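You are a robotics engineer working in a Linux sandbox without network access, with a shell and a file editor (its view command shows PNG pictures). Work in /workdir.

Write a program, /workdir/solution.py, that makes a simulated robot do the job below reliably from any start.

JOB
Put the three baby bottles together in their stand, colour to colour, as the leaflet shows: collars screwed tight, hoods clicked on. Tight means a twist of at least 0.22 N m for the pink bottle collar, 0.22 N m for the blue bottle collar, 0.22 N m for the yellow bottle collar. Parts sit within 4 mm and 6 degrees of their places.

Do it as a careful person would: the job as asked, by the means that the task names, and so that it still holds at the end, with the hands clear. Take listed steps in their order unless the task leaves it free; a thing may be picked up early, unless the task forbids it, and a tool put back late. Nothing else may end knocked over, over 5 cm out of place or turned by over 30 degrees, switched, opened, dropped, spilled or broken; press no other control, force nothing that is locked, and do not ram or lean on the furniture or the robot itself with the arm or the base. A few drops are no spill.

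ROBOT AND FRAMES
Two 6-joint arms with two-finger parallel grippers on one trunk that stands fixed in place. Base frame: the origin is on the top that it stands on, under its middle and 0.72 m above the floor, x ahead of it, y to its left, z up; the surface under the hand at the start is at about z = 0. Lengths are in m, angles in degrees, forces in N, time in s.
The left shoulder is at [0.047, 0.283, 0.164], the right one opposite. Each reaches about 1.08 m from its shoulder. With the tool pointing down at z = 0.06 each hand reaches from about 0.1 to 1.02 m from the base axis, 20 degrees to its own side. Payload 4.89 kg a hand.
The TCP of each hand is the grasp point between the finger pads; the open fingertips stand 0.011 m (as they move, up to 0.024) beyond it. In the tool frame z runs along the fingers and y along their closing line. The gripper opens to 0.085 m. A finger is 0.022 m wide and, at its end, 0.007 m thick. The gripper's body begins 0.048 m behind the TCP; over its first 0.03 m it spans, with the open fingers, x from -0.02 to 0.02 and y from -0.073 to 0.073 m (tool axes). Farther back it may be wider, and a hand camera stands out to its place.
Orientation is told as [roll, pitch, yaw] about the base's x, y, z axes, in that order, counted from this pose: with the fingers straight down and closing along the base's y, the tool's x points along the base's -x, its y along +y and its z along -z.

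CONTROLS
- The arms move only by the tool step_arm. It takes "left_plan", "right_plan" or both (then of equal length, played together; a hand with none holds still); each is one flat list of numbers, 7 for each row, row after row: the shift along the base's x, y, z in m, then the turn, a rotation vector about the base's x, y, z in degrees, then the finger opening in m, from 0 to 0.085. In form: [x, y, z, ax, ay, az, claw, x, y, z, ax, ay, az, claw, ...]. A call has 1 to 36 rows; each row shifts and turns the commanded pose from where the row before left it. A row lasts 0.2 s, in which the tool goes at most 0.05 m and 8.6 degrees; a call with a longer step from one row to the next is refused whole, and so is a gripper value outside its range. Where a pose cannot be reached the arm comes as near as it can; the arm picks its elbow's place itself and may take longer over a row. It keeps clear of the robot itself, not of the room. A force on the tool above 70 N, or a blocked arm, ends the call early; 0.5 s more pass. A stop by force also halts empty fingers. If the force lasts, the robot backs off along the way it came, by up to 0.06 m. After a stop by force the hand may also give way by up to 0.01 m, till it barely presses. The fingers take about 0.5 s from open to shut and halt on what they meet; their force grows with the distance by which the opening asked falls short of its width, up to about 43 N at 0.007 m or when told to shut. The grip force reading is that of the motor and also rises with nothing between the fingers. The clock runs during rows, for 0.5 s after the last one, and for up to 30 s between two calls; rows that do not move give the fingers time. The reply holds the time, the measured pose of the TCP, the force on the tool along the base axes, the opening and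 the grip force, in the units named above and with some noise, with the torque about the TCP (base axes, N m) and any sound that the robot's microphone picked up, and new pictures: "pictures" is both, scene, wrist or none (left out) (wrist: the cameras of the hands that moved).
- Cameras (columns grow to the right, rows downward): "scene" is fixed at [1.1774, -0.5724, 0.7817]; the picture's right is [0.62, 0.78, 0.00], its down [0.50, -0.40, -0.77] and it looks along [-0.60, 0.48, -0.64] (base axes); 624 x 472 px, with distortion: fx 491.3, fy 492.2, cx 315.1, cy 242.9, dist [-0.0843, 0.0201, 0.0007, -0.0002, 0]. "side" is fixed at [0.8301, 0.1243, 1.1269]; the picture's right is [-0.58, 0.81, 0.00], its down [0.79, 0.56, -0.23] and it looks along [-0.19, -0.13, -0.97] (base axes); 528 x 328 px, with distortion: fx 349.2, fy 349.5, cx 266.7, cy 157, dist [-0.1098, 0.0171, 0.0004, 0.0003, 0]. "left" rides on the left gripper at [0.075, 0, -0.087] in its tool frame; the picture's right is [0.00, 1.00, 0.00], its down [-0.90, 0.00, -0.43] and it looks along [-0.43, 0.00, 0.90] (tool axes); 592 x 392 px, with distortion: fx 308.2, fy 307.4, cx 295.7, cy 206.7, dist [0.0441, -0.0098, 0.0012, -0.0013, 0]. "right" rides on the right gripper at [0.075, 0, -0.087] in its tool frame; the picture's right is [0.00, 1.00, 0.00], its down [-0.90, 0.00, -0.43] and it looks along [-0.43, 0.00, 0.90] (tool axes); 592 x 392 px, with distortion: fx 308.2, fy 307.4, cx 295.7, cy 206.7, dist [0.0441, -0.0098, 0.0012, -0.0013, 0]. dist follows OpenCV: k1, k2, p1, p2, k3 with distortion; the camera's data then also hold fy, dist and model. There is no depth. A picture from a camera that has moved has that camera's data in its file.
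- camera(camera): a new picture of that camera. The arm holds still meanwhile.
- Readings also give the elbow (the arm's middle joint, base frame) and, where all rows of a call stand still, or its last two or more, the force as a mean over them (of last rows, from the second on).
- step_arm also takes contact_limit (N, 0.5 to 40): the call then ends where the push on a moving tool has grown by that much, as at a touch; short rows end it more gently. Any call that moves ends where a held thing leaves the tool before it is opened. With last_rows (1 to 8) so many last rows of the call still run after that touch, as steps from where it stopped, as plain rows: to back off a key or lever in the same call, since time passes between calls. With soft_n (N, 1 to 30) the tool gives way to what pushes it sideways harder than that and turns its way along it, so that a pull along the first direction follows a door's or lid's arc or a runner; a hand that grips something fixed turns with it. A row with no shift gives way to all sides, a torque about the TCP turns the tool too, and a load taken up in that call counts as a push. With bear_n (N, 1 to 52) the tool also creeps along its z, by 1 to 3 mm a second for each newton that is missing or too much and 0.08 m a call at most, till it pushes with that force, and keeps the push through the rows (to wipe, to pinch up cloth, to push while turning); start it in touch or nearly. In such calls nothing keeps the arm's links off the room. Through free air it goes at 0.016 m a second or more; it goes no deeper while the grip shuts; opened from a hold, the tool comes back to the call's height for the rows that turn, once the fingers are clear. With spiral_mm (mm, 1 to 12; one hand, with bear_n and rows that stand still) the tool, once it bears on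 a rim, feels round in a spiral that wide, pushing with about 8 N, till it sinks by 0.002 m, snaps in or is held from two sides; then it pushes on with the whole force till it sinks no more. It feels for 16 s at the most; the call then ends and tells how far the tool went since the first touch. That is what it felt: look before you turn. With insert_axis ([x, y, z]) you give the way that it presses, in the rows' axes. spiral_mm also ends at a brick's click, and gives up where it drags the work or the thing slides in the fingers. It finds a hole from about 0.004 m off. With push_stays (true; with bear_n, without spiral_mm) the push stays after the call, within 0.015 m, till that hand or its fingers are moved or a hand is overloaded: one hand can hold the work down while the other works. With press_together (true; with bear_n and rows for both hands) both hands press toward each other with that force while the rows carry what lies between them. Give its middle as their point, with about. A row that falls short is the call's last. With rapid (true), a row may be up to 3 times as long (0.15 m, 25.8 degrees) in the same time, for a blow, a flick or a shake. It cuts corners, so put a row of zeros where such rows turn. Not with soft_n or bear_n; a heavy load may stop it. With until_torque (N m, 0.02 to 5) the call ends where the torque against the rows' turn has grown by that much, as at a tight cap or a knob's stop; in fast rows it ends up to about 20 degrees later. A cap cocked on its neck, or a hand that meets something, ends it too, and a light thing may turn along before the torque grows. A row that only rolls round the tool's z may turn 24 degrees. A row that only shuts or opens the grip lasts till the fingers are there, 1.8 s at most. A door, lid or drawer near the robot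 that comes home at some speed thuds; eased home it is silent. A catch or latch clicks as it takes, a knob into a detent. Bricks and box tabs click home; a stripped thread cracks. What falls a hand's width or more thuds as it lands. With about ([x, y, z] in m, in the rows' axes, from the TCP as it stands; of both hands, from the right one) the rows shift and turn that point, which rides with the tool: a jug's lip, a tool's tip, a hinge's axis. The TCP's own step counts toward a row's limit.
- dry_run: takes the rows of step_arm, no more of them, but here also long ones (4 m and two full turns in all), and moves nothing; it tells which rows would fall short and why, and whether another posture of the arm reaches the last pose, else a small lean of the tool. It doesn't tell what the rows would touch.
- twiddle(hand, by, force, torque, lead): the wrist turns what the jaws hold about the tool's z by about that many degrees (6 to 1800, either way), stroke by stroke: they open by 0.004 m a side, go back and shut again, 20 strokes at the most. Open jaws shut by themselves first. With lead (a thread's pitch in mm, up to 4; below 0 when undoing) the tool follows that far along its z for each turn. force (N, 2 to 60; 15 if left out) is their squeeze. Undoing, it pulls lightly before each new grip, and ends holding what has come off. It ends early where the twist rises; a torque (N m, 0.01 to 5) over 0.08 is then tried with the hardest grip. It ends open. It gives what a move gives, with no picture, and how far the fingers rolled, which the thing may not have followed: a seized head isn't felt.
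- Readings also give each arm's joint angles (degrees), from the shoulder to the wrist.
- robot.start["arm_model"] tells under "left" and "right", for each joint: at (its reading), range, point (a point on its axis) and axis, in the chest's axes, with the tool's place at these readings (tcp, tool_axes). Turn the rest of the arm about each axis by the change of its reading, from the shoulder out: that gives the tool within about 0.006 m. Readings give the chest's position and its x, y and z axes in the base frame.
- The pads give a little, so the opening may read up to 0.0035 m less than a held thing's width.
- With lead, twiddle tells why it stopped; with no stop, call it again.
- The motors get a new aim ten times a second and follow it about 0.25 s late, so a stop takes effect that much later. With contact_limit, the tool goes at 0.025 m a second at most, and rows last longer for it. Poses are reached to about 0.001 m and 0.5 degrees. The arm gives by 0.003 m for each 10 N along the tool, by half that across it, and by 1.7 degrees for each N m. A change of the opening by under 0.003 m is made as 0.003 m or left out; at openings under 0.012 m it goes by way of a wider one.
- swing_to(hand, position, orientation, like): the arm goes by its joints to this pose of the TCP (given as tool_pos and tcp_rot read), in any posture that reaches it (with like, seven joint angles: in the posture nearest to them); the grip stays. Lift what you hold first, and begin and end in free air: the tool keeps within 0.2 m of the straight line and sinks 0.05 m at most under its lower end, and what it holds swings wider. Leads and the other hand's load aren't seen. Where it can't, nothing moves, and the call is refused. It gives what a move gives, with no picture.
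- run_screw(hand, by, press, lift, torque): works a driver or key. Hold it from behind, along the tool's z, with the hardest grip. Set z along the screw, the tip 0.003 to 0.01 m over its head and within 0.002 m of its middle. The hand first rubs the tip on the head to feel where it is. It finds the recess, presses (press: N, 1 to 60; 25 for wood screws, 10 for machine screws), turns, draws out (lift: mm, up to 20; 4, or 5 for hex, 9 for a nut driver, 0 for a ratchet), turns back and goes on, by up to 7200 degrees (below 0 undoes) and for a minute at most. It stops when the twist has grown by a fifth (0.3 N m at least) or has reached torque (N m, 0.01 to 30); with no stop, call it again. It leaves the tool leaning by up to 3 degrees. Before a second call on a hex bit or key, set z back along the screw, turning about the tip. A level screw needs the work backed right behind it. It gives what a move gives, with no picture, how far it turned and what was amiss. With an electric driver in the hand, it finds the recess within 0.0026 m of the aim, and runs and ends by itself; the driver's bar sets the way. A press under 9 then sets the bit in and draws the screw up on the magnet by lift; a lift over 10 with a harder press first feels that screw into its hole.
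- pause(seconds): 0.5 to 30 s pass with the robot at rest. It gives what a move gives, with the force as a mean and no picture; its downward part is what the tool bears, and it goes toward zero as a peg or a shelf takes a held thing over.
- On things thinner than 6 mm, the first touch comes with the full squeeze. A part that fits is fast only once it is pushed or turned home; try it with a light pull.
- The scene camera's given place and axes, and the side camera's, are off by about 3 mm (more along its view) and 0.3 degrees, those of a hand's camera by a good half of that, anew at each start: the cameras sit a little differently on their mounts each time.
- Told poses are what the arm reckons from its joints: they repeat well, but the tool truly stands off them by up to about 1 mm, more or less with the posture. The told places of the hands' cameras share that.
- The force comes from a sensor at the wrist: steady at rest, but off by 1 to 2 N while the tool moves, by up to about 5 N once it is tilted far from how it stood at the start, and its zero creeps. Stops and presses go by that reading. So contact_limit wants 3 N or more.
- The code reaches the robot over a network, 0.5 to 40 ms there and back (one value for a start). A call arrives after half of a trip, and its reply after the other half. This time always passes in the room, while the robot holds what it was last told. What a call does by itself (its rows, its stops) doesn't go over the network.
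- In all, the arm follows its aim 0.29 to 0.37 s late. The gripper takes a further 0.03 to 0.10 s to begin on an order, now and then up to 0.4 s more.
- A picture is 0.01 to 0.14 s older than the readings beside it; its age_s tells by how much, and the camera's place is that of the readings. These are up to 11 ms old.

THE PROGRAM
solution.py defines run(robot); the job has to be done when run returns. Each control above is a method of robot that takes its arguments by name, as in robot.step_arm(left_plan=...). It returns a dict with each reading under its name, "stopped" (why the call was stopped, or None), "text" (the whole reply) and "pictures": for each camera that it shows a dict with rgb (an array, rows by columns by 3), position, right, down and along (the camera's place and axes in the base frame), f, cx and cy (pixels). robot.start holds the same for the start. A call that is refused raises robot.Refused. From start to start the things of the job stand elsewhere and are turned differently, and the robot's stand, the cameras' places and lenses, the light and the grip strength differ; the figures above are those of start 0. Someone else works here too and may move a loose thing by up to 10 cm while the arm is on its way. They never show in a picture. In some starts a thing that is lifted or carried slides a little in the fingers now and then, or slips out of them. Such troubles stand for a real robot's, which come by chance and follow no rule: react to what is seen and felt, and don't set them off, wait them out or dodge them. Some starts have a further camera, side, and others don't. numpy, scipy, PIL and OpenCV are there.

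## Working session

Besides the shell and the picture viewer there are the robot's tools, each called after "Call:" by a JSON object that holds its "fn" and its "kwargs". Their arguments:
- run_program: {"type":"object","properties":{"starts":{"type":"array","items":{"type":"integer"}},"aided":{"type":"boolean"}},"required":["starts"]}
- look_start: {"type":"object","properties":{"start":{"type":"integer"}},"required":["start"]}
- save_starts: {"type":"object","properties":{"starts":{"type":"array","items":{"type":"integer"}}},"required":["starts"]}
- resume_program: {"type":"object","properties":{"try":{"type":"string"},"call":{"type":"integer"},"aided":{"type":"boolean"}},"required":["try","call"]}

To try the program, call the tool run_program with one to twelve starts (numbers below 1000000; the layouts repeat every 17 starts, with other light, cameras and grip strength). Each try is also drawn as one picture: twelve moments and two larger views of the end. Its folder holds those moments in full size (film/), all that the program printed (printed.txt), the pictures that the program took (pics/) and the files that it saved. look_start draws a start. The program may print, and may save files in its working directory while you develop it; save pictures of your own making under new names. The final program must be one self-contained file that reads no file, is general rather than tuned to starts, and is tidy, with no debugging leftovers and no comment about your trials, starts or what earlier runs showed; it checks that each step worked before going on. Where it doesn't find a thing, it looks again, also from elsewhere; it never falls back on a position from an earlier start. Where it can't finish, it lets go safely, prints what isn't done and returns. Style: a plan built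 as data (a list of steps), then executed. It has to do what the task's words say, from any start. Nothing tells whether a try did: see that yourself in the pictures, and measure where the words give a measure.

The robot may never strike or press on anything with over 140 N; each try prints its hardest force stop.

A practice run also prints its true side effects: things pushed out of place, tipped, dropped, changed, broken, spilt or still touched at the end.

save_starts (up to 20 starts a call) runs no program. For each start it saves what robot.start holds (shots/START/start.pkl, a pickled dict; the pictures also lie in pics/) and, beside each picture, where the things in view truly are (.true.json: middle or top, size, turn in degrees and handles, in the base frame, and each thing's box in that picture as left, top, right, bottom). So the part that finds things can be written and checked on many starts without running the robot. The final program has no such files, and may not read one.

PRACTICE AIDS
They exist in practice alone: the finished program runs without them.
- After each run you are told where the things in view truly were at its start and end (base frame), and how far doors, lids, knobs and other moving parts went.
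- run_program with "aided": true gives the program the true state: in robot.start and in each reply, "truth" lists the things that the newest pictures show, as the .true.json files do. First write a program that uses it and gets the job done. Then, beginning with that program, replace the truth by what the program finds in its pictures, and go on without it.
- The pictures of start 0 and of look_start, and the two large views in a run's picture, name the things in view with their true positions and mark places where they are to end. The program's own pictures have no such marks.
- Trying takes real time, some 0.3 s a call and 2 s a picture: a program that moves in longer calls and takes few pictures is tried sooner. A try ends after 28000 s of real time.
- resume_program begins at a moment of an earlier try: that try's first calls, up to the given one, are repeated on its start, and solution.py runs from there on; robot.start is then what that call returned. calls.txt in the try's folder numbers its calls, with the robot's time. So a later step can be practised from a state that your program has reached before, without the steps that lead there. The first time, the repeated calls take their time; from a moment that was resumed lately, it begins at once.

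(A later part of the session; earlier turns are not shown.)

Call:
{"fn": "run_program", "kwargs": {"starts": [26,27,31,32,33,34,36,22,28,25,1,13], "aided": true}}

```text
start 26: the program ran to its end; ended at 1416 s after 685 calls; force stops 0; side effects: none; picture: runs/032_start26/film.png
truly, at the start (base frame, m): bottle stand middle [0.471, -0.101, 0.011], turned 173.0 degrees; pink feeding bottle middle [0.47, -0.239, 0.059], turned 145.0 degrees; vent tube middle [0.547, -0.445, 0.016], turned -156.0 degrees; bottle teat middle [0.643, -0.23, 0.027], turned 20.0 degrees; blue feeding bottle middle [0.441, -0.43, 0.059], turned 146.0 degrees; vent tube middle [0.529, -0.368, 0.021], turned 91.0 degrees; bottle teat middle [0.659, -0.413, 0.021], turned -120.0 degrees; yellow feeding bottle middle [0.418, -0.309, 0.059], turned 84.0 degrees; vent tube middle [0.657, -0.345, 0.04], turned 131.0 degrees; bottle teat middle [0.56, -0.252, 0.027], turned 152.0 degrees; pink bottle collar middle [0.633, 0.296, 0.02], turned -118.0 degrees; pink bottle hood middle [0.504, 0.22, 0.031], turned -79.0 degrees; blue bottle collar middle [0.386, 0.29, 0.02], turned -39.0 degrees; blue bottle hood middle [0.483, 0.297, 0.031], turned -113.0 degrees; yellow bottle collar middle [0.66, 0.179, 0.015], turned -100.0 degrees; yellow bottle hood middle [0.494, 0.379, 0.031], turned -72.0 degrees
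truly, at the end (base frame, m): bottle stand middle [0.472, -0.103, 0.011], turned 174.0 degrees; pink feeding bottle middle [0.556, -0.117, 0.054], turned -18.0 degrees; vent tube middle [0.389, -0.1, 0.078], turned -19.0 degrees; bottle teat middle [0.388, -0.101, 0.122], turned -144.0 degrees; blue feeding bottle middle [0.472, -0.11, 0.054], turned 23.0 degrees; vent tube middle [0.472, -0.109, 0.078], turned 56.0 degrees; bottle teat middle [0.555, -0.117, 0.122], turned 72.0 degrees; yellow feeding bottle middle [0.388, -0.1, 0.054], turned -58.0 degrees; vent tube middle [0.555, -0.117, 0.078], turned -21.0 degrees; bottle teat middle [0.472, -0.109, 0.122], turned 12.0 degrees; pink bottle collar middle [0.556, -0.117, 0.102], turned -60.0 degrees; pink bottle hood middle [0.556, -0.117, 0.125], turned -129.0 degrees; blue bottle collar middle [0.472, -0.11, 0.102], turned 174.0 degrees; blue bottle hood middle [0.472, -0.11, 0.125], turned -163.0 degrees; yellow bottle collar middle [0.388, -0.1, 0.102], turned -40.0 degrees; yellow bottle hood middle [0.388, -0.1, 0.125], turned -152.0 degrees
put teat (pink): the right arm did not arrive: stopped in row 4 (right hand): the held thing left the tool; the commanded pose is now the measured one
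put teat (pink): the teat has been moved
pink collar: 0.41 N m
put collar (blue): the blue collar does not go into its place
yellow collar: 0.47 N m
blue collar: 0.39 N m
put hood (blue): the left arm did not arrive: stopped in row 12 (left hand): the held thing left the tool; the commanded pose is now the measured one
all three bottles are assembled

start 27: the program ran to its end; ended at 1106 s after 551 calls; force stops 0; side effects: none; picture: runs/032_start27/film.png
truly, at the start (base frame, m): bottle stand middle [0.464, -0.015, 0.011], turned 92.0 degrees; pink feeding bottle middle [0.381, -0.211, 0.059], turned 30.0 degrees; vent tube middle [0.541, -0.392, 0.05], turned 95.0 degrees; bottle teat middle [0.601, -0.436, 0.022], turned 21.0 degrees; blue feeding bottle middle [0.433, -0.393, 0.059], turned -155.0 degrees; vent tube middle [0.491, -0.283, 0.021], turned 6.0 degrees; bottle teat middle [0.651, -0.338, 0.027], turned 144.0 degrees; yellow feeding bottle middle [0.434, -0.32, 0.059], turned 95.0 degrees; vent tube middle [0.435, -0.204, 0.015], turned 153.0 degrees; bottle teat middle [0.6, -0.261, 0.027], turned 170.0 degrees; pink bottle collar middle [0.604, 0.316, 0.02], turned -94.0 degrees; pink bottle hood middle [0.353, 0.261, 0.027], turned -60.0 degrees; blue bottle collar middle [0.482, 0.378, 0.02], turned -49.0 degrees; blue bottle hood middle [0.519, 0.273, 0.031], turned -103.0 degrees; yellow bottle collar middle [0.469, 0.186, 0.02], turned 98.0 degrees; yellow bottle hood middle [0.387, 0.405, 0.026], turned 70.0 degrees
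truly, at the end (base frame, m): bottle stand middle [0.465, -0.015, 0.011], turned 92.0 degrees; pink feeding bottle middle [0.463, -0.1, 0.054], turned -133.0 degrees; vent tube middle [0.462, -0.101, 0.078], turned -44.0 degrees; bottle teat middle [0.457, 0.069, 0.122], turned -9.0 degrees; blue feeding bottle middle [0.46, -0.015, 0.054], turned -3.0 degrees; vent tube middle [0.459, -0.015, 0.078], turned -42.0 degrees; bottle teat middle [0.459, -0.015, 0.122], turned -50.0 degrees; yellow feeding bottle middle [0.456, 0.07, 0.054], turned -41.0 degrees; vent tube middle [0.457, 0.07, 0.078], turned -59.0 degrees; bottle teat middle [0.462, -0.101, 0.122], turned 26.0 degrees; pink bottle collar middle [0.463, -0.1, 0.102], turned -132.0 degrees; pink bottle hood middle [0.463, -0.1, 0.125], turned -69.0 degrees; blue bottle collar middle [0.46, -0.015, 0.102], turned 30.0 degrees; blue bottle hood middle [0.46, -0.015, 0.125], turned -123.0 degrees; yellow bottle collar middle [0.456, 0.07, 0.102], turned 126.0 degrees; yellow bottle hood middle [0.456, 0.07, 0.125], turned -29.0 degrees
pink collar: 0.58 N m
blue collar: 0.43 N m
yellow collar: 0.45 N m
all three bottles are assembled

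start 31: the program ran to its end; ended at 1218 s after 619 calls; force stops 0; side effects: none; picture: runs/032_start31/film.png
truly, at the start (base frame, m): bottle stand middle [0.475, -0.023, 0.011], turned 11.0 degrees; pink feeding bottle middle [0.582, -0.345, 0.059], turned 91.0 degrees; vent tube middle [0.534, -0.277, 0.021], turned 52.0 degrees; bottle teat middle [0.589, -0.421, 0.023], turned -125.0 degrees; blue feeding bottle middle [0.419, -0.486, 0.024], turned 6.0 degrees; vent tube middle [0.647, -0.344, 0.015], turned 85.0 degrees; bottle teat middle [0.661, -0.274, 0.022], turned -56.0 degrees; yellow feeding bottle middle [0.418, -0.283, 0.059], turned 11.0 degrees; vent tube middle [0.535, -0.168, 0.015], turned 27.0 degrees; bottle teat middle [0.618, -0.191, 0.027], turned -66.0 degrees; pink bottle collar middle [0.642, 0.298, 0.02], turned 74.0 degrees; pink bottle hood middle [0.611, 0.153, 0.028], turned -103.0 degrees; blue bottle collar middle [0.548, 0.392, 0.02], turned -176.0 degrees; blue bottle hood middle [0.493, 0.291, 0.031], turned -63.0 degrees; yellow bottle collar middle [0.401, 0.19, 0.02], turned 114.0 degrees; yellow bottle hood middle [0.439, 0.394, 0.031], turned -15.0 degrees
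truly, at the end (base frame, m): bottle stand middle [0.475, -0.024, 0.011], turned 11.0 degrees; pink feeding bottle middle [0.392, -0.034, 0.054], turned -44.0 degrees; vent tube middle [0.391, -0.035, 0.078], turned 77.0 degrees; bottle teat middle [0.559, -0.001, 0.122], turned 179.0 degrees; blue feeding bottle middle [0.475, -0.017, 0.054], turned -59.0 degrees; vent tube middle [0.475, -0.017, 0.078], turned 3.0 degrees; bottle teat middle [0.476, -0.017, 0.122], turned -151.0 degrees; yellow feeding bottle middle [0.559, -0.002, 0.054], turned -149.0 degrees; vent tube middle [0.559, -0.001, 0.078], turned 139.0 degrees; bottle teat middle [0.392, -0.034, 0.122], turned 128.0 degrees; pink bottle collar middle [0.392, -0.034, 0.102], turned -5.0 degrees; pink bottle hood middle [0.392, -0.034, 0.125], turned -123.0 degrees; blue bottle collar middle [0.475, -0.017, 0.102], turned -94.0 degrees; blue bottle hood middle [0.475, -0.017, 0.125], turned -92.0 degrees; yellow bottle collar middle [0.559, -0.002, 0.102], turned 63.0 degrees; yellow bottle hood middle [0.559, -0.002, 0.125], turned -55.0 degrees
put teat (blue): the right arm did not arrive: stopped in row 8 (right hand): the held thing left the tool; the commanded pose is now the measured one
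put collar (pink): the pink collar has been moved
put collar (blue): the fingers met something on their way to the blue collar
yellow collar: 0.36 N m
pink collar: 0.50 N m
blue collar: 0.38 N m
all three bottles are assembled

start 32: the program ran to its end; ended at 1067 s after 533 calls; force stops 0; side effects: none; picture: runs/032_start32/film.png
truly, at the start (base frame, m): bottle stand middle [0.471, -0.075, 0.011], turned -170.0 degrees; pink feeding bottle middle [0.422, -0.213, 0.059], turned 156.0 degrees; vent tube middle [0.538, -0.444, 0.016], turned 137.0 degrees; bottle teat middle [0.629, -0.175, 0.022], turned 98.0 degrees; blue feeding bottle middle [0.471, -0.439, 0.059], turned -84.0 degrees; vent tube middle [0.496, -0.344, 0.021], turned -103.0 degrees; bottle teat middle [0.61, -0.342, 0.027], turned 126.0 degrees; yellow feeding bottle middle [0.642, -0.427, 0.059], turned 49.0 degrees; vent tube middle [0.518, -0.225, 0.021], turned -112.0 degrees; bottle teat middle [0.603, -0.261, 0.027], turned 75.0 degrees; pink bottle collar middle [0.584, 0.262, 0.02], turned 94.0 degrees; pink bottle hood middle [0.364, 0.24, 0.028], turned -59.0 degrees; blue bottle collar middle [0.636, 0.401, 0.015], turned 126.0 degrees; blue bottle hood middle [0.504, 0.245, 0.031], turned 30.0 degrees; yellow bottle collar middle [0.618, 0.197, 0.02], turned -4.0 degrees; yellow bottle hood middle [0.419, 0.345, 0.031], turned -21.0 degrees
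truly, at the end (base frame, m): bottle stand middle [0.472, -0.074, 0.011], turned -170.0 degrees; pink feeding bottle middle [0.557, -0.064, 0.054], turned -10.0 degrees; vent tube middle [0.389, -0.096, 0.078], turned 84.0 degrees; bottle teat middle [0.389, -0.095, 0.122], turned -69.0 degrees; blue feeding bottle middle [0.473, -0.079, 0.054], turned -89.0 degrees; vent tube middle [0.557, -0.063, 0.078], turned 16.0 degrees; bottle teat middle [0.556, -0.063, 0.122], turned -13.0 degrees; yellow feeding bottle middle [0.389, -0.096, 0.054], turned -64.0 degrees; vent tube middle [0.474, -0.079, 0.078], turned 163.0 degrees; bottle teat middle [0.474, -0.08, 0.122], turned 37.0 degrees; pink bottle collar middle [0.557, -0.064, 0.102], turned 64.0 degrees; pink bottle hood middle [0.557, -0.064, 0.125], turned -28.0 degrees; blue bottle collar middle [0.473, -0.079, 0.102], turned 56.0 degrees; blue bottle hood middle [0.473, -0.079, 0.125], turned 31.0 degrees; yellow bottle collar middle [0.389, -0.096, 0.102], turned -105.0 degrees; yellow bottle hood middle [0.389, -0.096, 0.125], turned -57.0 degrees
pink collar: 0.48 N m
blue collar: 0.42 N m
yellow collar: 0.57 N m
all three bottles are assembled

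start 33: the program ran to its end; ended at 1185 s after 573 calls; force stops 0; side effects: none; picture: runs/032_start33/film.png
truly, at the start (base frame, m): bottle stand middle [0.428, 0.078, 0.011], turned 84.0 degrees; pink feeding bottle middle [0.528, -0.116, 0.059], turned 56.0 degrees; vent tube middle [0.37, -0.241, 0.016], turned 163.0 degrees; bottle teat middle [0.65, -0.316, 0.027], turned 49.0 degrees; blue feeding bottle middle [0.392, -0.131, 0.059], turned 0.0 degrees; vent tube middle [0.45, -0.114, 0.016], turned 18.0 degrees; bottle teat middle [0.562, -0.281, 0.027], turned -95.0 degrees; yellow feeding bottle middle [0.439, -0.223, 0.059], turned 107.0 degrees; vent tube middle [0.656, -0.25, 0.017], turned -78.0 degrees; bottle teat middle [0.633, -0.132, 0.027], turned -77.0 degrees; pink bottle collar middle [0.426, 0.463, 0.02], turned -70.0 degrees; pink bottle hood middle [0.62, 0.237, 0.031], turned 75.0 degrees; blue bottle collar middle [0.613, 0.4, 0.02], turned 164.0 degrees; blue bottle hood middle [0.411, 0.36, 0.031], turned 0.0 degrees; yellow bottle collar middle [0.663, 0.305, 0.016], turned -84.0 degrees; yellow bottle hood middle [0.513, 0.351, 0.031], turned -106.0 degrees
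truly, at the end (base frame, m): bottle stand middle [0.428, 0.078, 0.011], turned 84.0 degrees; pink feeding bottle middle [0.415, -0.005, 0.054], turned -118.0 degrees; vent tube middle [0.415, -0.005, 0.078], turned -4.0 degrees; bottle teat middle [0.415, -0.005, 0.122], turned -82.0 degrees; blue feeding bottle middle [0.423, 0.08, 0.054], turned 177.0 degrees; vent tube middle [0.432, 0.162, 0.078], turned -52.0 degrees; bottle teat middle [0.433, 0.163, 0.122], turned 117.0 degrees; yellow feeding bottle middle [0.432, 0.162, 0.054], turned -38.0 degrees; vent tube middle [0.424, 0.08, 0.078], turned 113.0 degrees; bottle teat middle [0.424, 0.079, 0.122], turned 138.0 degrees; pink bottle collar middle [0.415, -0.005, 0.102], turned 76.0 degrees; pink bottle hood middle [0.415, -0.005, 0.125], turned 54.0 degrees; blue bottle collar middle [0.423, 0.08, 0.102], turned 175.0 degrees; blue bottle hood middle [0.423, 0.08, 0.125], turned -46.0 degrees; yellow bottle collar middle [0.432, 0.162, 0.102], turned 86.0 degrees; yellow bottle hood middle [0.432, 0.162, 0.125], turned -116.0 degrees
put vent (pink): the fingers met something on their way to the vent
put teat (yellow): the fingers did not shut on the teat as they should
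pink collar: 0.42 N m
blue collar: 0.47 N m
yellow collar: 0.43 N m
all three bottles are assembled

start 34: the program ran to its end; ended at 1147 s after 564 calls; force stops 0; side effects: none; picture: runs/032_start34/film.png
truly, at the start (base frame, m): bottle stand middle [0.473, 0.02, 0.011], turned 161.0 degrees; pink feeding bottle middle [0.473, -0.199, 0.059], turned -100.0 degrees; vent tube middle [0.661, -0.378, 0.04], turned 15.0 degrees; bottle teat middle [0.594, -0.436, 0.023], turned 162.0 degrees; blue feeding bottle middle [0.436, -0.5, 0.024], turned -178.0 degrees; vent tube middle [0.57, -0.228, 0.021], turned 71.0 degrees; bottle teat middle [0.565, -0.306, 0.027], turned 126.0 degrees; yellow feeding bottle middle [0.413, -0.305, 0.059], turned 90.0 degrees; vent tube middle [0.496, -0.272, 0.021], turned 77.0 degrees; bottle teat middle [0.64, -0.231, 0.027], turned 108.0 degrees; pink bottle collar middle [0.529, 0.252, 0.02], turned 41.0 degrees; pink bottle hood middle [0.36, 0.375, 0.027], turned 87.0 degrees; blue bottle collar middle [0.529, 0.336, 0.02], turned -175.0 degrees; blue bottle hood middle [0.449, 0.282, 0.031], turned 180.0 degrees; yellow bottle collar middle [0.662, 0.277, 0.016], turned 39.0 degrees; yellow bottle hood middle [0.513, 0.409, 0.026], turned 167.0 degrees
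truly, at the end (base frame, m): bottle stand middle [0.473, 0.02, 0.011], turned 161.0 degrees; pink feeding bottle middle [0.551, -0.012, 0.054], turned 104.0 degrees; vent tube middle [0.551, -0.011, 0.078], turned -124.0 degrees; bottle teat middle [0.389, 0.042, 0.122], turned 130.0 degrees; blue feeding bottle middle [0.471, 0.016, 0.054], turned -149.0 degrees; vent tube middle [0.47, 0.016, 0.078], turned -98.0 degrees; bottle teat middle [0.47, 0.016, 0.122], turned -114.0 degrees; yellow feeding bottle middle [0.39, 0.042, 0.054], turned -71.0 degrees; vent tube middle [0.389, 0.042, 0.078], turned 103.0 degrees; bottle teat middle [0.551, -0.011, 0.122], turned -50.0 degrees; pink bottle collar middle [0.551, -0.012, 0.102], turned 29.0 degrees; pink bottle hood middle [0.551, -0.012, 0.125], turned -21.0 degrees; blue bottle collar middle [0.471, 0.016, 0.102], turned -112.0 degrees; blue bottle hood middle [0.471, 0.016, 0.125], turned 149.0 degrees; yellow bottle collar middle [0.39, 0.042, 0.102], turned -96.0 degrees; yellow bottle hood middle [0.39, 0.042, 0.125], turned 56.0 degrees
put vent (blue): the fingers met something on their way to the vent
pink collar: 0.38 N m
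blue collar: 0.43 N m
yellow collar: 0.39 N m
all three bottles are assembled

start 36: the program ran to its end; ended at 1090 s after 537 calls; force stops 0; side effects: none; picture: runs/032_start36/film.png
truly, at the start (base frame, m): bottle stand middle [0.471, 0.027, 0.011], turned 161.0 degrees; pink feeding bottle middle [0.449, -0.221, 0.059], turned -103.0 degrees; vent tube middle [0.535, -0.429, 0.04], turned -14.0 degrees; bottle teat middle [0.604, -0.439, 0.021], turned 120.0 degrees; blue feeding bottle middle [0.429, -0.398, 0.059], turned -124.0 degrees; vent tube middle [0.614, -0.294, 0.021], turned -141.0 degrees; bottle teat middle [0.448, -0.311, 0.027], turned 107.0 degrees; yellow feeding bottle middle [0.366, -0.236, 0.059], turned 32.0 degrees; vent tube middle [0.649, -0.358, 0.04], turned -156.0 degrees; bottle teat middle [0.619, -0.2, 0.027], turned -52.0 degrees; pink bottle collar middle [0.637, 0.267, 0.02], turned 33.0 degrees; pink bottle hood middle [0.505, 0.149, 0.031], turned 4.0 degrees; blue bottle collar middle [0.539, 0.379, 0.02], turned -33.0 degrees; blue bottle hood middle [0.518, 0.282, 0.031], turned -91.0 degrees; yellow bottle collar middle [0.65, 0.376, 0.016], turned -96.0 degrees; yellow bottle hood middle [0.434, 0.393, 0.027], turned 75.0 degrees
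truly, at the end (base frame, m): bottle stand middle [0.472, 0.026, 0.011], turned 161.0 degrees; pink feeding bottle middle [0.549, -0.007, 0.054], turned 101.0 degrees; vent tube middle [0.471, 0.02, 0.078], turned 122.0 degrees; bottle teat middle [0.391, 0.049, 0.122], turned 83.0 degrees; blue feeding bottle middle [0.471, 0.02, 0.054], turned 3.0 degrees; vent tube middle [0.391, 0.049, 0.078], turned 31.0 degrees; bottle teat middle [0.549, -0.007, 0.122], turned -37.0 degrees; yellow feeding bottle middle [0.391, 0.048, 0.054], turned -114.0 degrees; vent tube middle [0.55, -0.007, 0.078], turned 58.0 degrees; bottle teat middle [0.471, 0.02, 0.122], turned 39.0 degrees; pink bottle collar middle [0.549, -0.007, 0.102], turned 54.0 degrees; pink bottle hood middle [0.549, -0.007, 0.125], turned -15.0 degrees; blue bottle collar middle [0.471, 0.02, 0.102], turned 89.0 degrees; blue bottle hood middle [0.471, 0.02, 0.125], turned -120.0 degrees; yellow bottle collar middle [0.391, 0.048, 0.102], turned -90.0 degrees; yellow bottle hood middle [0.391, 0.048, 0.125], turned -35.0 degrees
pink collar: 0.44 N m
blue collar: 0.42 N m
yellow collar: 0.42 N m
all three bottles are assembled

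start 22: the program ran to its end; ended at 1016 s after 531 calls; force stops 0; side effects: none; picture: runs/032_start22/film.png
truly, at the start (base frame, m): bottle stand middle [0.439, -0.03, 0.011], turned 82.0 degrees; pink feeding bottle middle [0.369, -0.215, 0.059], turned 133.0 degrees; vent tube middle [0.377, -0.385, 0.021], turned -17.0 degrees; bottle teat middle [0.584, -0.396, 0.027], turned 92.0 degrees; blue feeding bottle middle [0.566, -0.33, 0.059], turned 175.0 degrees; vent tube middle [0.491, -0.318, 0.05], turned 92.0 degrees; bottle teat middle [0.646, -0.384, 0.021], turned -151.0 degrees; yellow feeding bottle middle [0.391, -0.322, 0.059], turned 92.0 degrees; vent tube middle [0.513, -0.243, 0.021], turned -31.0 degrees; bottle teat middle [0.635, -0.184, 0.021], turned -84.0 degrees; pink bottle collar middle [0.503, 0.401, 0.015], turned 52.0 degrees; pink bottle hood middle [0.351, 0.244, 0.027], turned -82.0 degrees; blue bottle collar middle [0.588, 0.374, 0.02], turned 49.0 degrees; blue bottle hood middle [0.47, 0.252, 0.031], turned -36.0 degrees; yellow bottle collar middle [0.609, 0.224, 0.02], turned 65.0 degrees; yellow bottle hood middle [0.415, 0.36, 0.031], turned -179.0 degrees
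truly, at the end (base frame, m): bottle stand middle [0.439, -0.03, 0.011], turned 82.0 degrees; pink feeding bottle middle [0.422, -0.113, 0.054], turned -31.0 degrees; vent tube middle [0.434, -0.03, 0.078], turned 81.0 degrees; bottle teat middle [0.423, -0.114, 0.122], turned -40.0 degrees; blue feeding bottle middle [0.433, -0.031, 0.054], turned 51.0 degrees; vent tube middle [0.422, -0.113, 0.078], turned -47.0 degrees; bottle teat middle [0.434, -0.03, 0.122], turned 128.0 degrees; yellow feeding bottle middle [0.443, 0.054, 0.054], turned -43.0 degrees; vent tube middle [0.444, 0.054, 0.078], turned 161.0 degrees; bottle teat middle [0.444, 0.054, 0.122], turned 121.0 degrees; pink bottle collar middle [0.422, -0.113, 0.102], turned -166.0 degrees; pink bottle hood middle [0.422, -0.113, 0.125], turned -11.0 degrees; blue bottle collar middle [0.433, -0.031, 0.102], turned -7.0 degrees; blue bottle hood middle [0.433, -0.031, 0.125], turned -66.0 degrees; yellow bottle collar middle [0.443, 0.054, 0.102], turned -33.0 degrees; yellow bottle hood middle [0.443, 0.054, 0.125], turned 161.0 degrees
pink collar: 0.50 N m
blue collar: 0.52 N m
yellow collar: 0.42 N m
all three bottles are assembled

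start 28: the program ran to its end; ended at 1261 s after 624 calls; force stops 0; side effects: none; picture: runs/032_start28/film.png
truly, at the start (base frame, m): bottle stand middle [0.377, 0.061, 0.011], turned 140.0 degrees; pink feeding bottle middle [0.269, -0.011, 0.059], turned -68.0 degrees; vent tube middle [0.177, -0.162, 0.05], turned 47.0 degrees; bottle teat middle [0.217, -0.21, 0.027], turned 178.0 degrees; blue feeding bottle middle [0.082, -0.094, 0.059], turned -135.0 degrees; vent tube middle [0.233, -0.102, 0.05], turned 47.0 degrees; bottle teat middle [0.3, -0.128, 0.027], turned -161.0 degrees; yellow feeding bottle middle [0.144, -0.008, 0.059], turned -142.0 degrees; vent tube middle [0.265, -0.173, 0.021], turned 49.0 degrees; bottle teat middle [0.212, 0.061, 0.027], turned 14.0 degrees; pink bottle collar middle [0.702, 0.238, 0.02], turned 45.0 degrees; pink bottle hood middle [0.571, 0.42, 0.028], turned 170.0 degrees; blue bottle collar middle [0.736, 0.349, 0.02], turned -113.0 degrees; blue bottle hood middle [0.614, 0.294, 0.031], turned -149.0 degrees; yellow bottle collar middle [0.671, 0.128, 0.02], turned -37.0 degrees; yellow bottle hood middle [0.668, 0.388, 0.031], turned 45.0 degrees
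truly, at the end (base frame, m): bottle stand middle [0.378, 0.062, 0.011], turned 140.0 degrees; pink feeding bottle middle [0.439, 0.002, 0.054], turned 127.0 degrees; vent tube middle [0.374, 0.059, 0.078], turned 13.0 degrees; bottle teat middle [0.374, 0.059, 0.122], turned 36.0 degrees; blue feeding bottle middle [0.375, 0.059, 0.054], turned 149.0 degrees; vent tube middle [0.44, 0.002, 0.078], turned -149.0 degrees; bottle teat middle [0.439, 0.002, 0.122], turned 23.0 degrees; yellow feeding bottle middle [0.31, 0.114, 0.054], turned -140.0 degrees; vent tube middle [0.31, 0.114, 0.078], turned -126.0 degrees; bottle teat middle [0.31, 0.114, 0.122], turned 45.0 degrees; pink bottle collar middle [0.439, 0.002, 0.102], turned 70.0 degrees; pink bottle hood middle [0.439, 0.002, 0.125], turned -90.0 degrees; blue bottle collar middle [0.375, 0.059, 0.102], turned -25.0 degrees; blue bottle hood middle [0.375, 0.059, 0.125], turned -89.0 degrees; yellow bottle collar middle [0.31, 0.114, 0.102], turned 170.0 degrees; yellow bottle hood middle [0.31, 0.114, 0.125], turned 175.0 degrees
put collar (pink): the right arm did not arrive: stopped in row 5 (right hand): the held thing left the tool; the commanded pose is now the measured one
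blue collar: 0.40 N m
screw collar (yellow): the yellow collar has not gone down its thread
pink collar: 0.41 N m
yellow collar: 0.43 N m
all three bottles are assembled

start 25: the program ran to its end; ended at 1225 s after 593 calls; force stops 0; side effects: none; picture: runs/032_start25/film.png
truly, at the start (base frame, m): bottle stand middle [0.473, -0.02, 0.011], turned 90.0 degrees; pink feeding bottle middle [0.552, -0.489, 0.025], turned -3.0 degrees; vent tube middle [0.549, -0.31, 0.021], turned -33.0 degrees; bottle teat middle [0.663, -0.354, 0.022], turned -31.0 degrees; blue feeding bottle middle [0.413, -0.389, 0.059], turned 90.0 degrees; vent tube middle [0.479, -0.32, 0.021], turned 177.0 degrees; bottle teat middle [0.656, -0.43, 0.022], turned 12.0 degrees; yellow feeding bottle middle [0.327, -0.118, 0.025], turned -161.0 degrees; vent tube middle [0.47, -0.237, 0.021], turned 37.0 degrees; bottle teat middle [0.549, -0.237, 0.027], turned 25.0 degrees; pink bottle collar middle [0.573, 0.285, 0.02], turned -73.0 degrees; pink bottle hood middle [0.414, 0.231, 0.031], turned -38.0 degrees; blue bottle collar middle [0.55, 0.365, 0.02], turned 150.0 degrees; blue bottle hood middle [0.38, 0.314, 0.031], turned 84.0 degrees; yellow bottle collar middle [0.515, 0.158, 0.02], turned 173.0 degrees; yellow bottle hood middle [0.384, 0.406, 0.026], turned -102.0 degrees
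truly, at the end (base frame, m): bottle stand middle [0.473, -0.02, 0.011], turned 90.0 degrees; pink feeding bottle middle [0.467, -0.104, 0.054], turned -90.0 degrees; vent tube middle [0.469, -0.019, 0.078], turned 124.0 degrees; bottle teat middle [0.468, 0.064, 0.122], turned -147.0 degrees; blue feeding bottle middle [0.468, -0.019, 0.054], turned 97.0 degrees; vent tube middle [0.468, -0.105, 0.078], turned -154.0 degrees; bottle teat middle [0.468, -0.019, 0.122], turned 11.0 degrees; yellow feeding bottle middle [0.468, 0.064, 0.054], turned 58.0 degrees; vent tube middle [0.467, 0.064, 0.078], turned 0.0 degrees; bottle teat middle [0.468, -0.104, 0.122], turned -170.0 degrees; pink bottle collar middle [0.467, -0.104, 0.102], turned -162.0 degrees; pink bottle hood middle [0.467, -0.104, 0.125], turned -75.0 degrees; blue bottle collar middle [0.468, -0.019, 0.102], turned -84.0 degrees; blue bottle hood middle [0.468, -0.019, 0.125], turned 44.0 degrees; yellow bottle collar middle [0.468, 0.064, 0.102], turned 41.0 degrees; yellow bottle hood middle [0.468, 0.064, 0.125], turned 158.0 degrees
pink collar: 0.52 N m
blue collar: 0.47 N m
yellow collar: 0.54 N m
all three bottles are assembled

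start 1: the program ran to its end; ended at 1180 s after 578 calls; force stops 0; side effects: none; picture: runs/032_start1/film.png
truly, at the start (base frame, m): bottle stand middle [0.464, -0.016, 0.011], turned 87.0 degrees; pink feeding bottle middle [0.319, -0.206, 0.025], turned 91.0 degrees; vent tube middle [0.491, -0.384, 0.021], turned 5.0 degrees; bottle teat middle [0.583, -0.367, 0.027], turned 68.0 degrees; blue feeding bottle middle [0.413, -0.389, 0.059], turned 90.0 degrees; vent tube middle [0.538, -0.262, 0.021], turned -88.0 degrees; bottle teat middle [0.548, -0.196, 0.027], turned 18.0 degrees; yellow feeding bottle middle [0.428, -0.283, 0.059], turned 59.0 degrees; vent tube middle [0.624, -0.438, 0.04], turned 43.0 degrees; bottle teat middle [0.624, -0.168, 0.021], turned 42.0 degrees; pink bottle collar middle [0.637, 0.253, 0.02], turned 42.0 degrees; pink bottle hood middle [0.354, 0.257, 0.029], turned -87.0 degrees; blue bottle collar middle [0.566, 0.398, 0.016], turned 150.0 degrees; blue bottle hood middle [0.504, 0.236, 0.031], turned 20.0 degrees; yellow bottle collar middle [0.573, 0.159, 0.02], turned -24.0 degrees; yellow bottle hood middle [0.456, 0.363, 0.031], turned 115.0 degrees
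truly, at the end (base frame, m): bottle stand middle [0.465, -0.016, 0.011], turned 87.0 degrees; pink feeding bottle middle [0.455, -0.099, 0.054], turned -34.0 degrees; vent tube middle [0.465, 0.07, 0.078], turned -146.0 degrees; bottle teat middle [0.458, -0.016, 0.122], turned -101.0 degrees; blue feeding bottle middle [0.459, -0.015, 0.054], turned -25.0 degrees; vent tube middle [0.455, -0.1, 0.078], turned 178.0 degrees; bottle teat middle [0.455, -0.1, 0.122], turned -149.0 degrees; yellow feeding bottle middle [0.465, 0.07, 0.054], turned -75.0 degrees; vent tube middle [0.458, -0.016, 0.078], turned -128.0 degrees; bottle teat middle [0.465, 0.07, 0.122], turned -99.0 degrees; pink bottle collar middle [0.455, -0.099, 0.102], turned 61.0 degrees; pink bottle hood middle [0.455, -0.099, 0.125], turned -108.0 degrees; blue bottle collar middle [0.459, -0.015, 0.102], turned -79.0 degrees; blue bottle hood middle [0.459, -0.015, 0.125], turned -12.0 degrees; yellow bottle collar middle [0.465, 0.07, 0.102], turned 15.0 degrees; yellow bottle hood middle [0.465, 0.07, 0.125], turned 85.0 degrees
pink collar: 0.45 N m
blue collar: 0.41 N m
yellow collar: 0.40 N m
all three bottles are assembled

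start 13: the program ran to its end; ended at 1241 s after 580 calls; force stops 0; side effects: none; picture: runs/032_start13/film.png
truly, at the start (base frame, m): bottle stand middle [0.391, 0.076, 0.011], turned 45.0 degrees; pink feeding bottle middle [0.344, -0.143, 0.059], turned -107.0 degrees; vent tube middle [0.213, -0.195, 0.021], turned -17.0 degrees; bottle teat middle [0.172, -0.27, 0.022], turned 100.0 degrees; blue feeding bottle middle [0.1, -0.097, 0.059], turned 124.0 degrees; vent tube middle [0.126, -0.221, 0.04], turned -146.0 degrees; bottle teat middle [0.261, -0.271, 0.027], turned -48.0 degrees; yellow feeding bottle middle [0.203, 0.009, 0.059], turned 86.0 degrees; vent tube middle [0.198, -0.131, 0.021], turned 141.0 degrees; bottle teat middle [0.337, -0.238, 0.022], turned 51.0 degrees; pink bottle collar middle [0.689, 0.155, 0.02], turned 92.0 degrees; pink bottle hood middle [0.62, 0.11, 0.031], turned 61.0 degrees; blue bottle collar middle [0.745, 0.27, 0.02], turned -153.0 degrees; blue bottle hood middle [0.612, 0.226, 0.031], turned 126.0 degrees; yellow bottle collar middle [0.464, 0.298, 0.02], turned -162.0 degrees; yellow bottle hood middle [0.688, 0.343, 0.031], turned 104.0 degrees
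truly, at the end (base frame, m): bottle stand middle [0.39, 0.075, 0.011], turned 45.0 degrees; pink feeding bottle middle [0.325, 0.02, 0.054], turned 85.0 degrees; vent tube middle [0.446, 0.139, 0.078], turned 77.0 degrees; bottle teat middle [0.385, 0.08, 0.122], turned 47.0 degrees; blue feeding bottle middle [0.385, 0.081, 0.054], turned -57.0 degrees; vent tube middle [0.325, 0.02, 0.078], turned -23.0 degrees; bottle teat middle [0.324, 0.02, 0.122], turned 167.0 degrees; yellow feeding bottle middle [0.446, 0.139, 0.054], turned -100.0 degrees; vent tube middle [0.385, 0.08, 0.078], turned 0.0 degrees; bottle teat middle [0.445, 0.138, 0.122], turned 18.0 degrees; pink bottle collar middle [0.325, 0.02, 0.102], turned 103.0 degrees; pink bottle hood middle [0.325, 0.02, 0.125], turned 29.0 degrees; blue bottle collar middle [0.385, 0.081, 0.102], turned 148.0 degrees; blue bottle hood middle [0.385, 0.081, 0.125], turned 146.0 degrees; yellow bottle collar middle [0.446, 0.139, 0.102], turned 101.0 degrees; yellow bottle hood middle [0.446, 0.139, 0.125], turned -3.0 degrees
put teat (blue): the teat does not go into its place
put teat (yellow): the fingers met something on their way to the teat
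put teat (blue): the teat does not sit right
pink collar: 0.40 N m
blue collar: 0.51 N m
yellow collar: 0.40 N m
all three bottles are assembled
```

```bash
cd /workdir; cp -r src src_032; cp solution.py solution_dev_032.py; for s in 26 27 31 32 33 34 36 22 28 25 1 13; do f=runs/032_start$s/trace.txt; echo "$s: lifted $(grep -c '> lower .* closed bottle' $f) meets $(grep -c '> meet' $f) push $(grep -c '> push ' $f) surveys $(grep -c '> survey' $f) $(tail -1 $f) | $(grep '!! \(put\|screw\|tighten\|press\)' $f | cut -d' ' -f1 | tr '\n' ' ')"; done; grep -v "^      fit" runs/032_start13/trace.txt | cut -c1-150 | awk '/put teat blue/{f=1} f{print} /put collar/{exit}'
```

```text
26: lifted 0 meets 0 push 0 surveys 3 cpu 133.724137736 | [178] [263] [400] [595] 
27: lifted 1 meets 1 push 1 surveys 1 cpu 117.90866320800001 | 
31: lifted 1 meets 2 push 0 surveys 2 cpu 138.15847115 | [198] [284] [301] 
32: lifted 1 meets 1 push 0 surveys 1 cpu 131.99348152599998 | 
33: lifted 0 meets 0 push 0 surveys 1 cpu 131.90583976800002 | [112] [247] 
34: lifted 1 meets 1 push 1 surveys 1 cpu 131.653399942 | [133] 
36: lifted 1 meets 1 push 0 surveys 1 cpu 114.75266204100001 | 
22: lifted 1 meets 1 push 0 surveys 1 cpu 118.613152833 | 
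28: lifted 2 meets 2 push 0 surveys 2 cpu 176.342373543 | [237] [391] 
25: lifted 2 meets 4 push 1 surveys 1 cpu 158.019496595 | 
1: lifted 1 meets 3 push 1 surveys 1 cpu 140.665878435 | 
13: lifted 0 meets 0 push 0 surveys 1 cpu 200.484963272 | [215] [237] [266] 
[184] > put teat blue
[184] > inspect teat right
    = teat [332.4, -231.8, 8.5] t13.6 s0.54
[188] > grasp teat
    = ('right', 0.0175, 'slant', 0, 'h5 cost1.7', 'teat [332.5, -232.0, 6.5] t13.6 s0.52')
[195] > align right blue
[197] > lower right teat
    = False 3.1
[201] > align right blue
[205] > lower right teat
    = False 20.4
[209] > align right blue
[211] > lower right teat
    = False 22.4
[215] !! put the teat does not go into its place
[215] > recover teat blue
[215] > let_go
[217] > set_down right
[222] > check_stack blue teat
    = (['blue bottle', 'vent'], [])
[228] > put teat yellow
[228] > inspect teat left
    = teat [331.0, -227.7, 16.6] t94.4 s0.55
[233] > grasp teat
[237] !! grasp the fingers met something on their way to the teat
[237] !! put the fingers met something on their way to the teat
[237] > recover teat yellow
[237] > let_go
[241] > check_stack yellow teat
    = (['yellow bottle', 'vent'], [])
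[247] > put teat blue
[247] > inspect teat right
    = teat [177.1, -264.6, 6.9] t24.8 s0.71
[252] > grasp teat
    = ('right', 0.0172, 'slant', 45, 'h5 cost3.3', 'teat [177.2, -264.6, 6.7] t24.8 s0.77')
[259] > align right blue
[261] > lower right teat
    = True -1.0
[266] !! put the teat does not sit right
[266] > recover teat blue
[266] > let_go
[269] > check_stack blue teat
    = (['blue bottle', 'vent', 'teat'], [])
[275] > put teat yellow
[275] > inspect teat right
    = teat [328.6, -262.7, 0.4] t1.5 s0.71
[281] > grasp teat
    = ('left', 0.0168, 'slant', 0, 'h5 cost1.6', 'teat [328.4, -263.2, 0.4] t0.0 s0.68')
[288] > align left yellow
[292] > lower left teat
    = True 0.2
[298] > put teat blue
[298] > put collar pink
```

```bash
cd /workdir && ls && ls runs | tail -20 && wc -l src/*.py
```

```text
build.py
cases.py
colstat.py
dev.py
dev_close.py
dev_log.py
dev_probe.py
dev_probe_state.py
dev_resume.py
dev_state.py
dev_survey.py
dev_swing.py
dev_trace.py
e1.py
e2.py
e3.py
e4.py
e5.py
e6.py
ed.py
lib0.py
mk.sh
mkres.py
mkscenes.py
mont.py
o0.txt
o11.txt
o5.txt
pics
runs
shots
solution.py
solution_dev_022.py
solution_dev_032.py
src
src_022
src_032
start0
t10.py
t11.py
t12.py
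t13.py
t14.py
t15.py
t16.py
t17.py
t18.py
t19.py
t2.py
t20.py
t21.py
t22.py
t23.py
t24.py
t25.py
t26.py
t27.py
t28.py
t29.py
t3.py
t30.py
t31.py
t32.py
t33.py
t34.py
t35.py
t36.py
t37.py
t38.py
t39.py
t4.py
t5.py
t6.py
t7.py
t8.py
t9.py
t_kin.py
v
vis0.py
027_start4
027_start6
027_start7
027_start8
028_start1
029_start1
030_start1
031_start12
032_start1
032_start13
032_start22
032_start25
032_start26
032_start27
032_start28
032_start31
032_start32
032_start33
032_start34
032_start36
   164 src/a_head.py
   142 src/b_kin.py
   191 src/c_shapes.py
   350 src/d_vision.py
   267 src/e_arm.py
   141 src/f_find.py
   202 src/g_grasp.py
   306 src/h_table.py
   387 src/i_job.py
  2150 total
```

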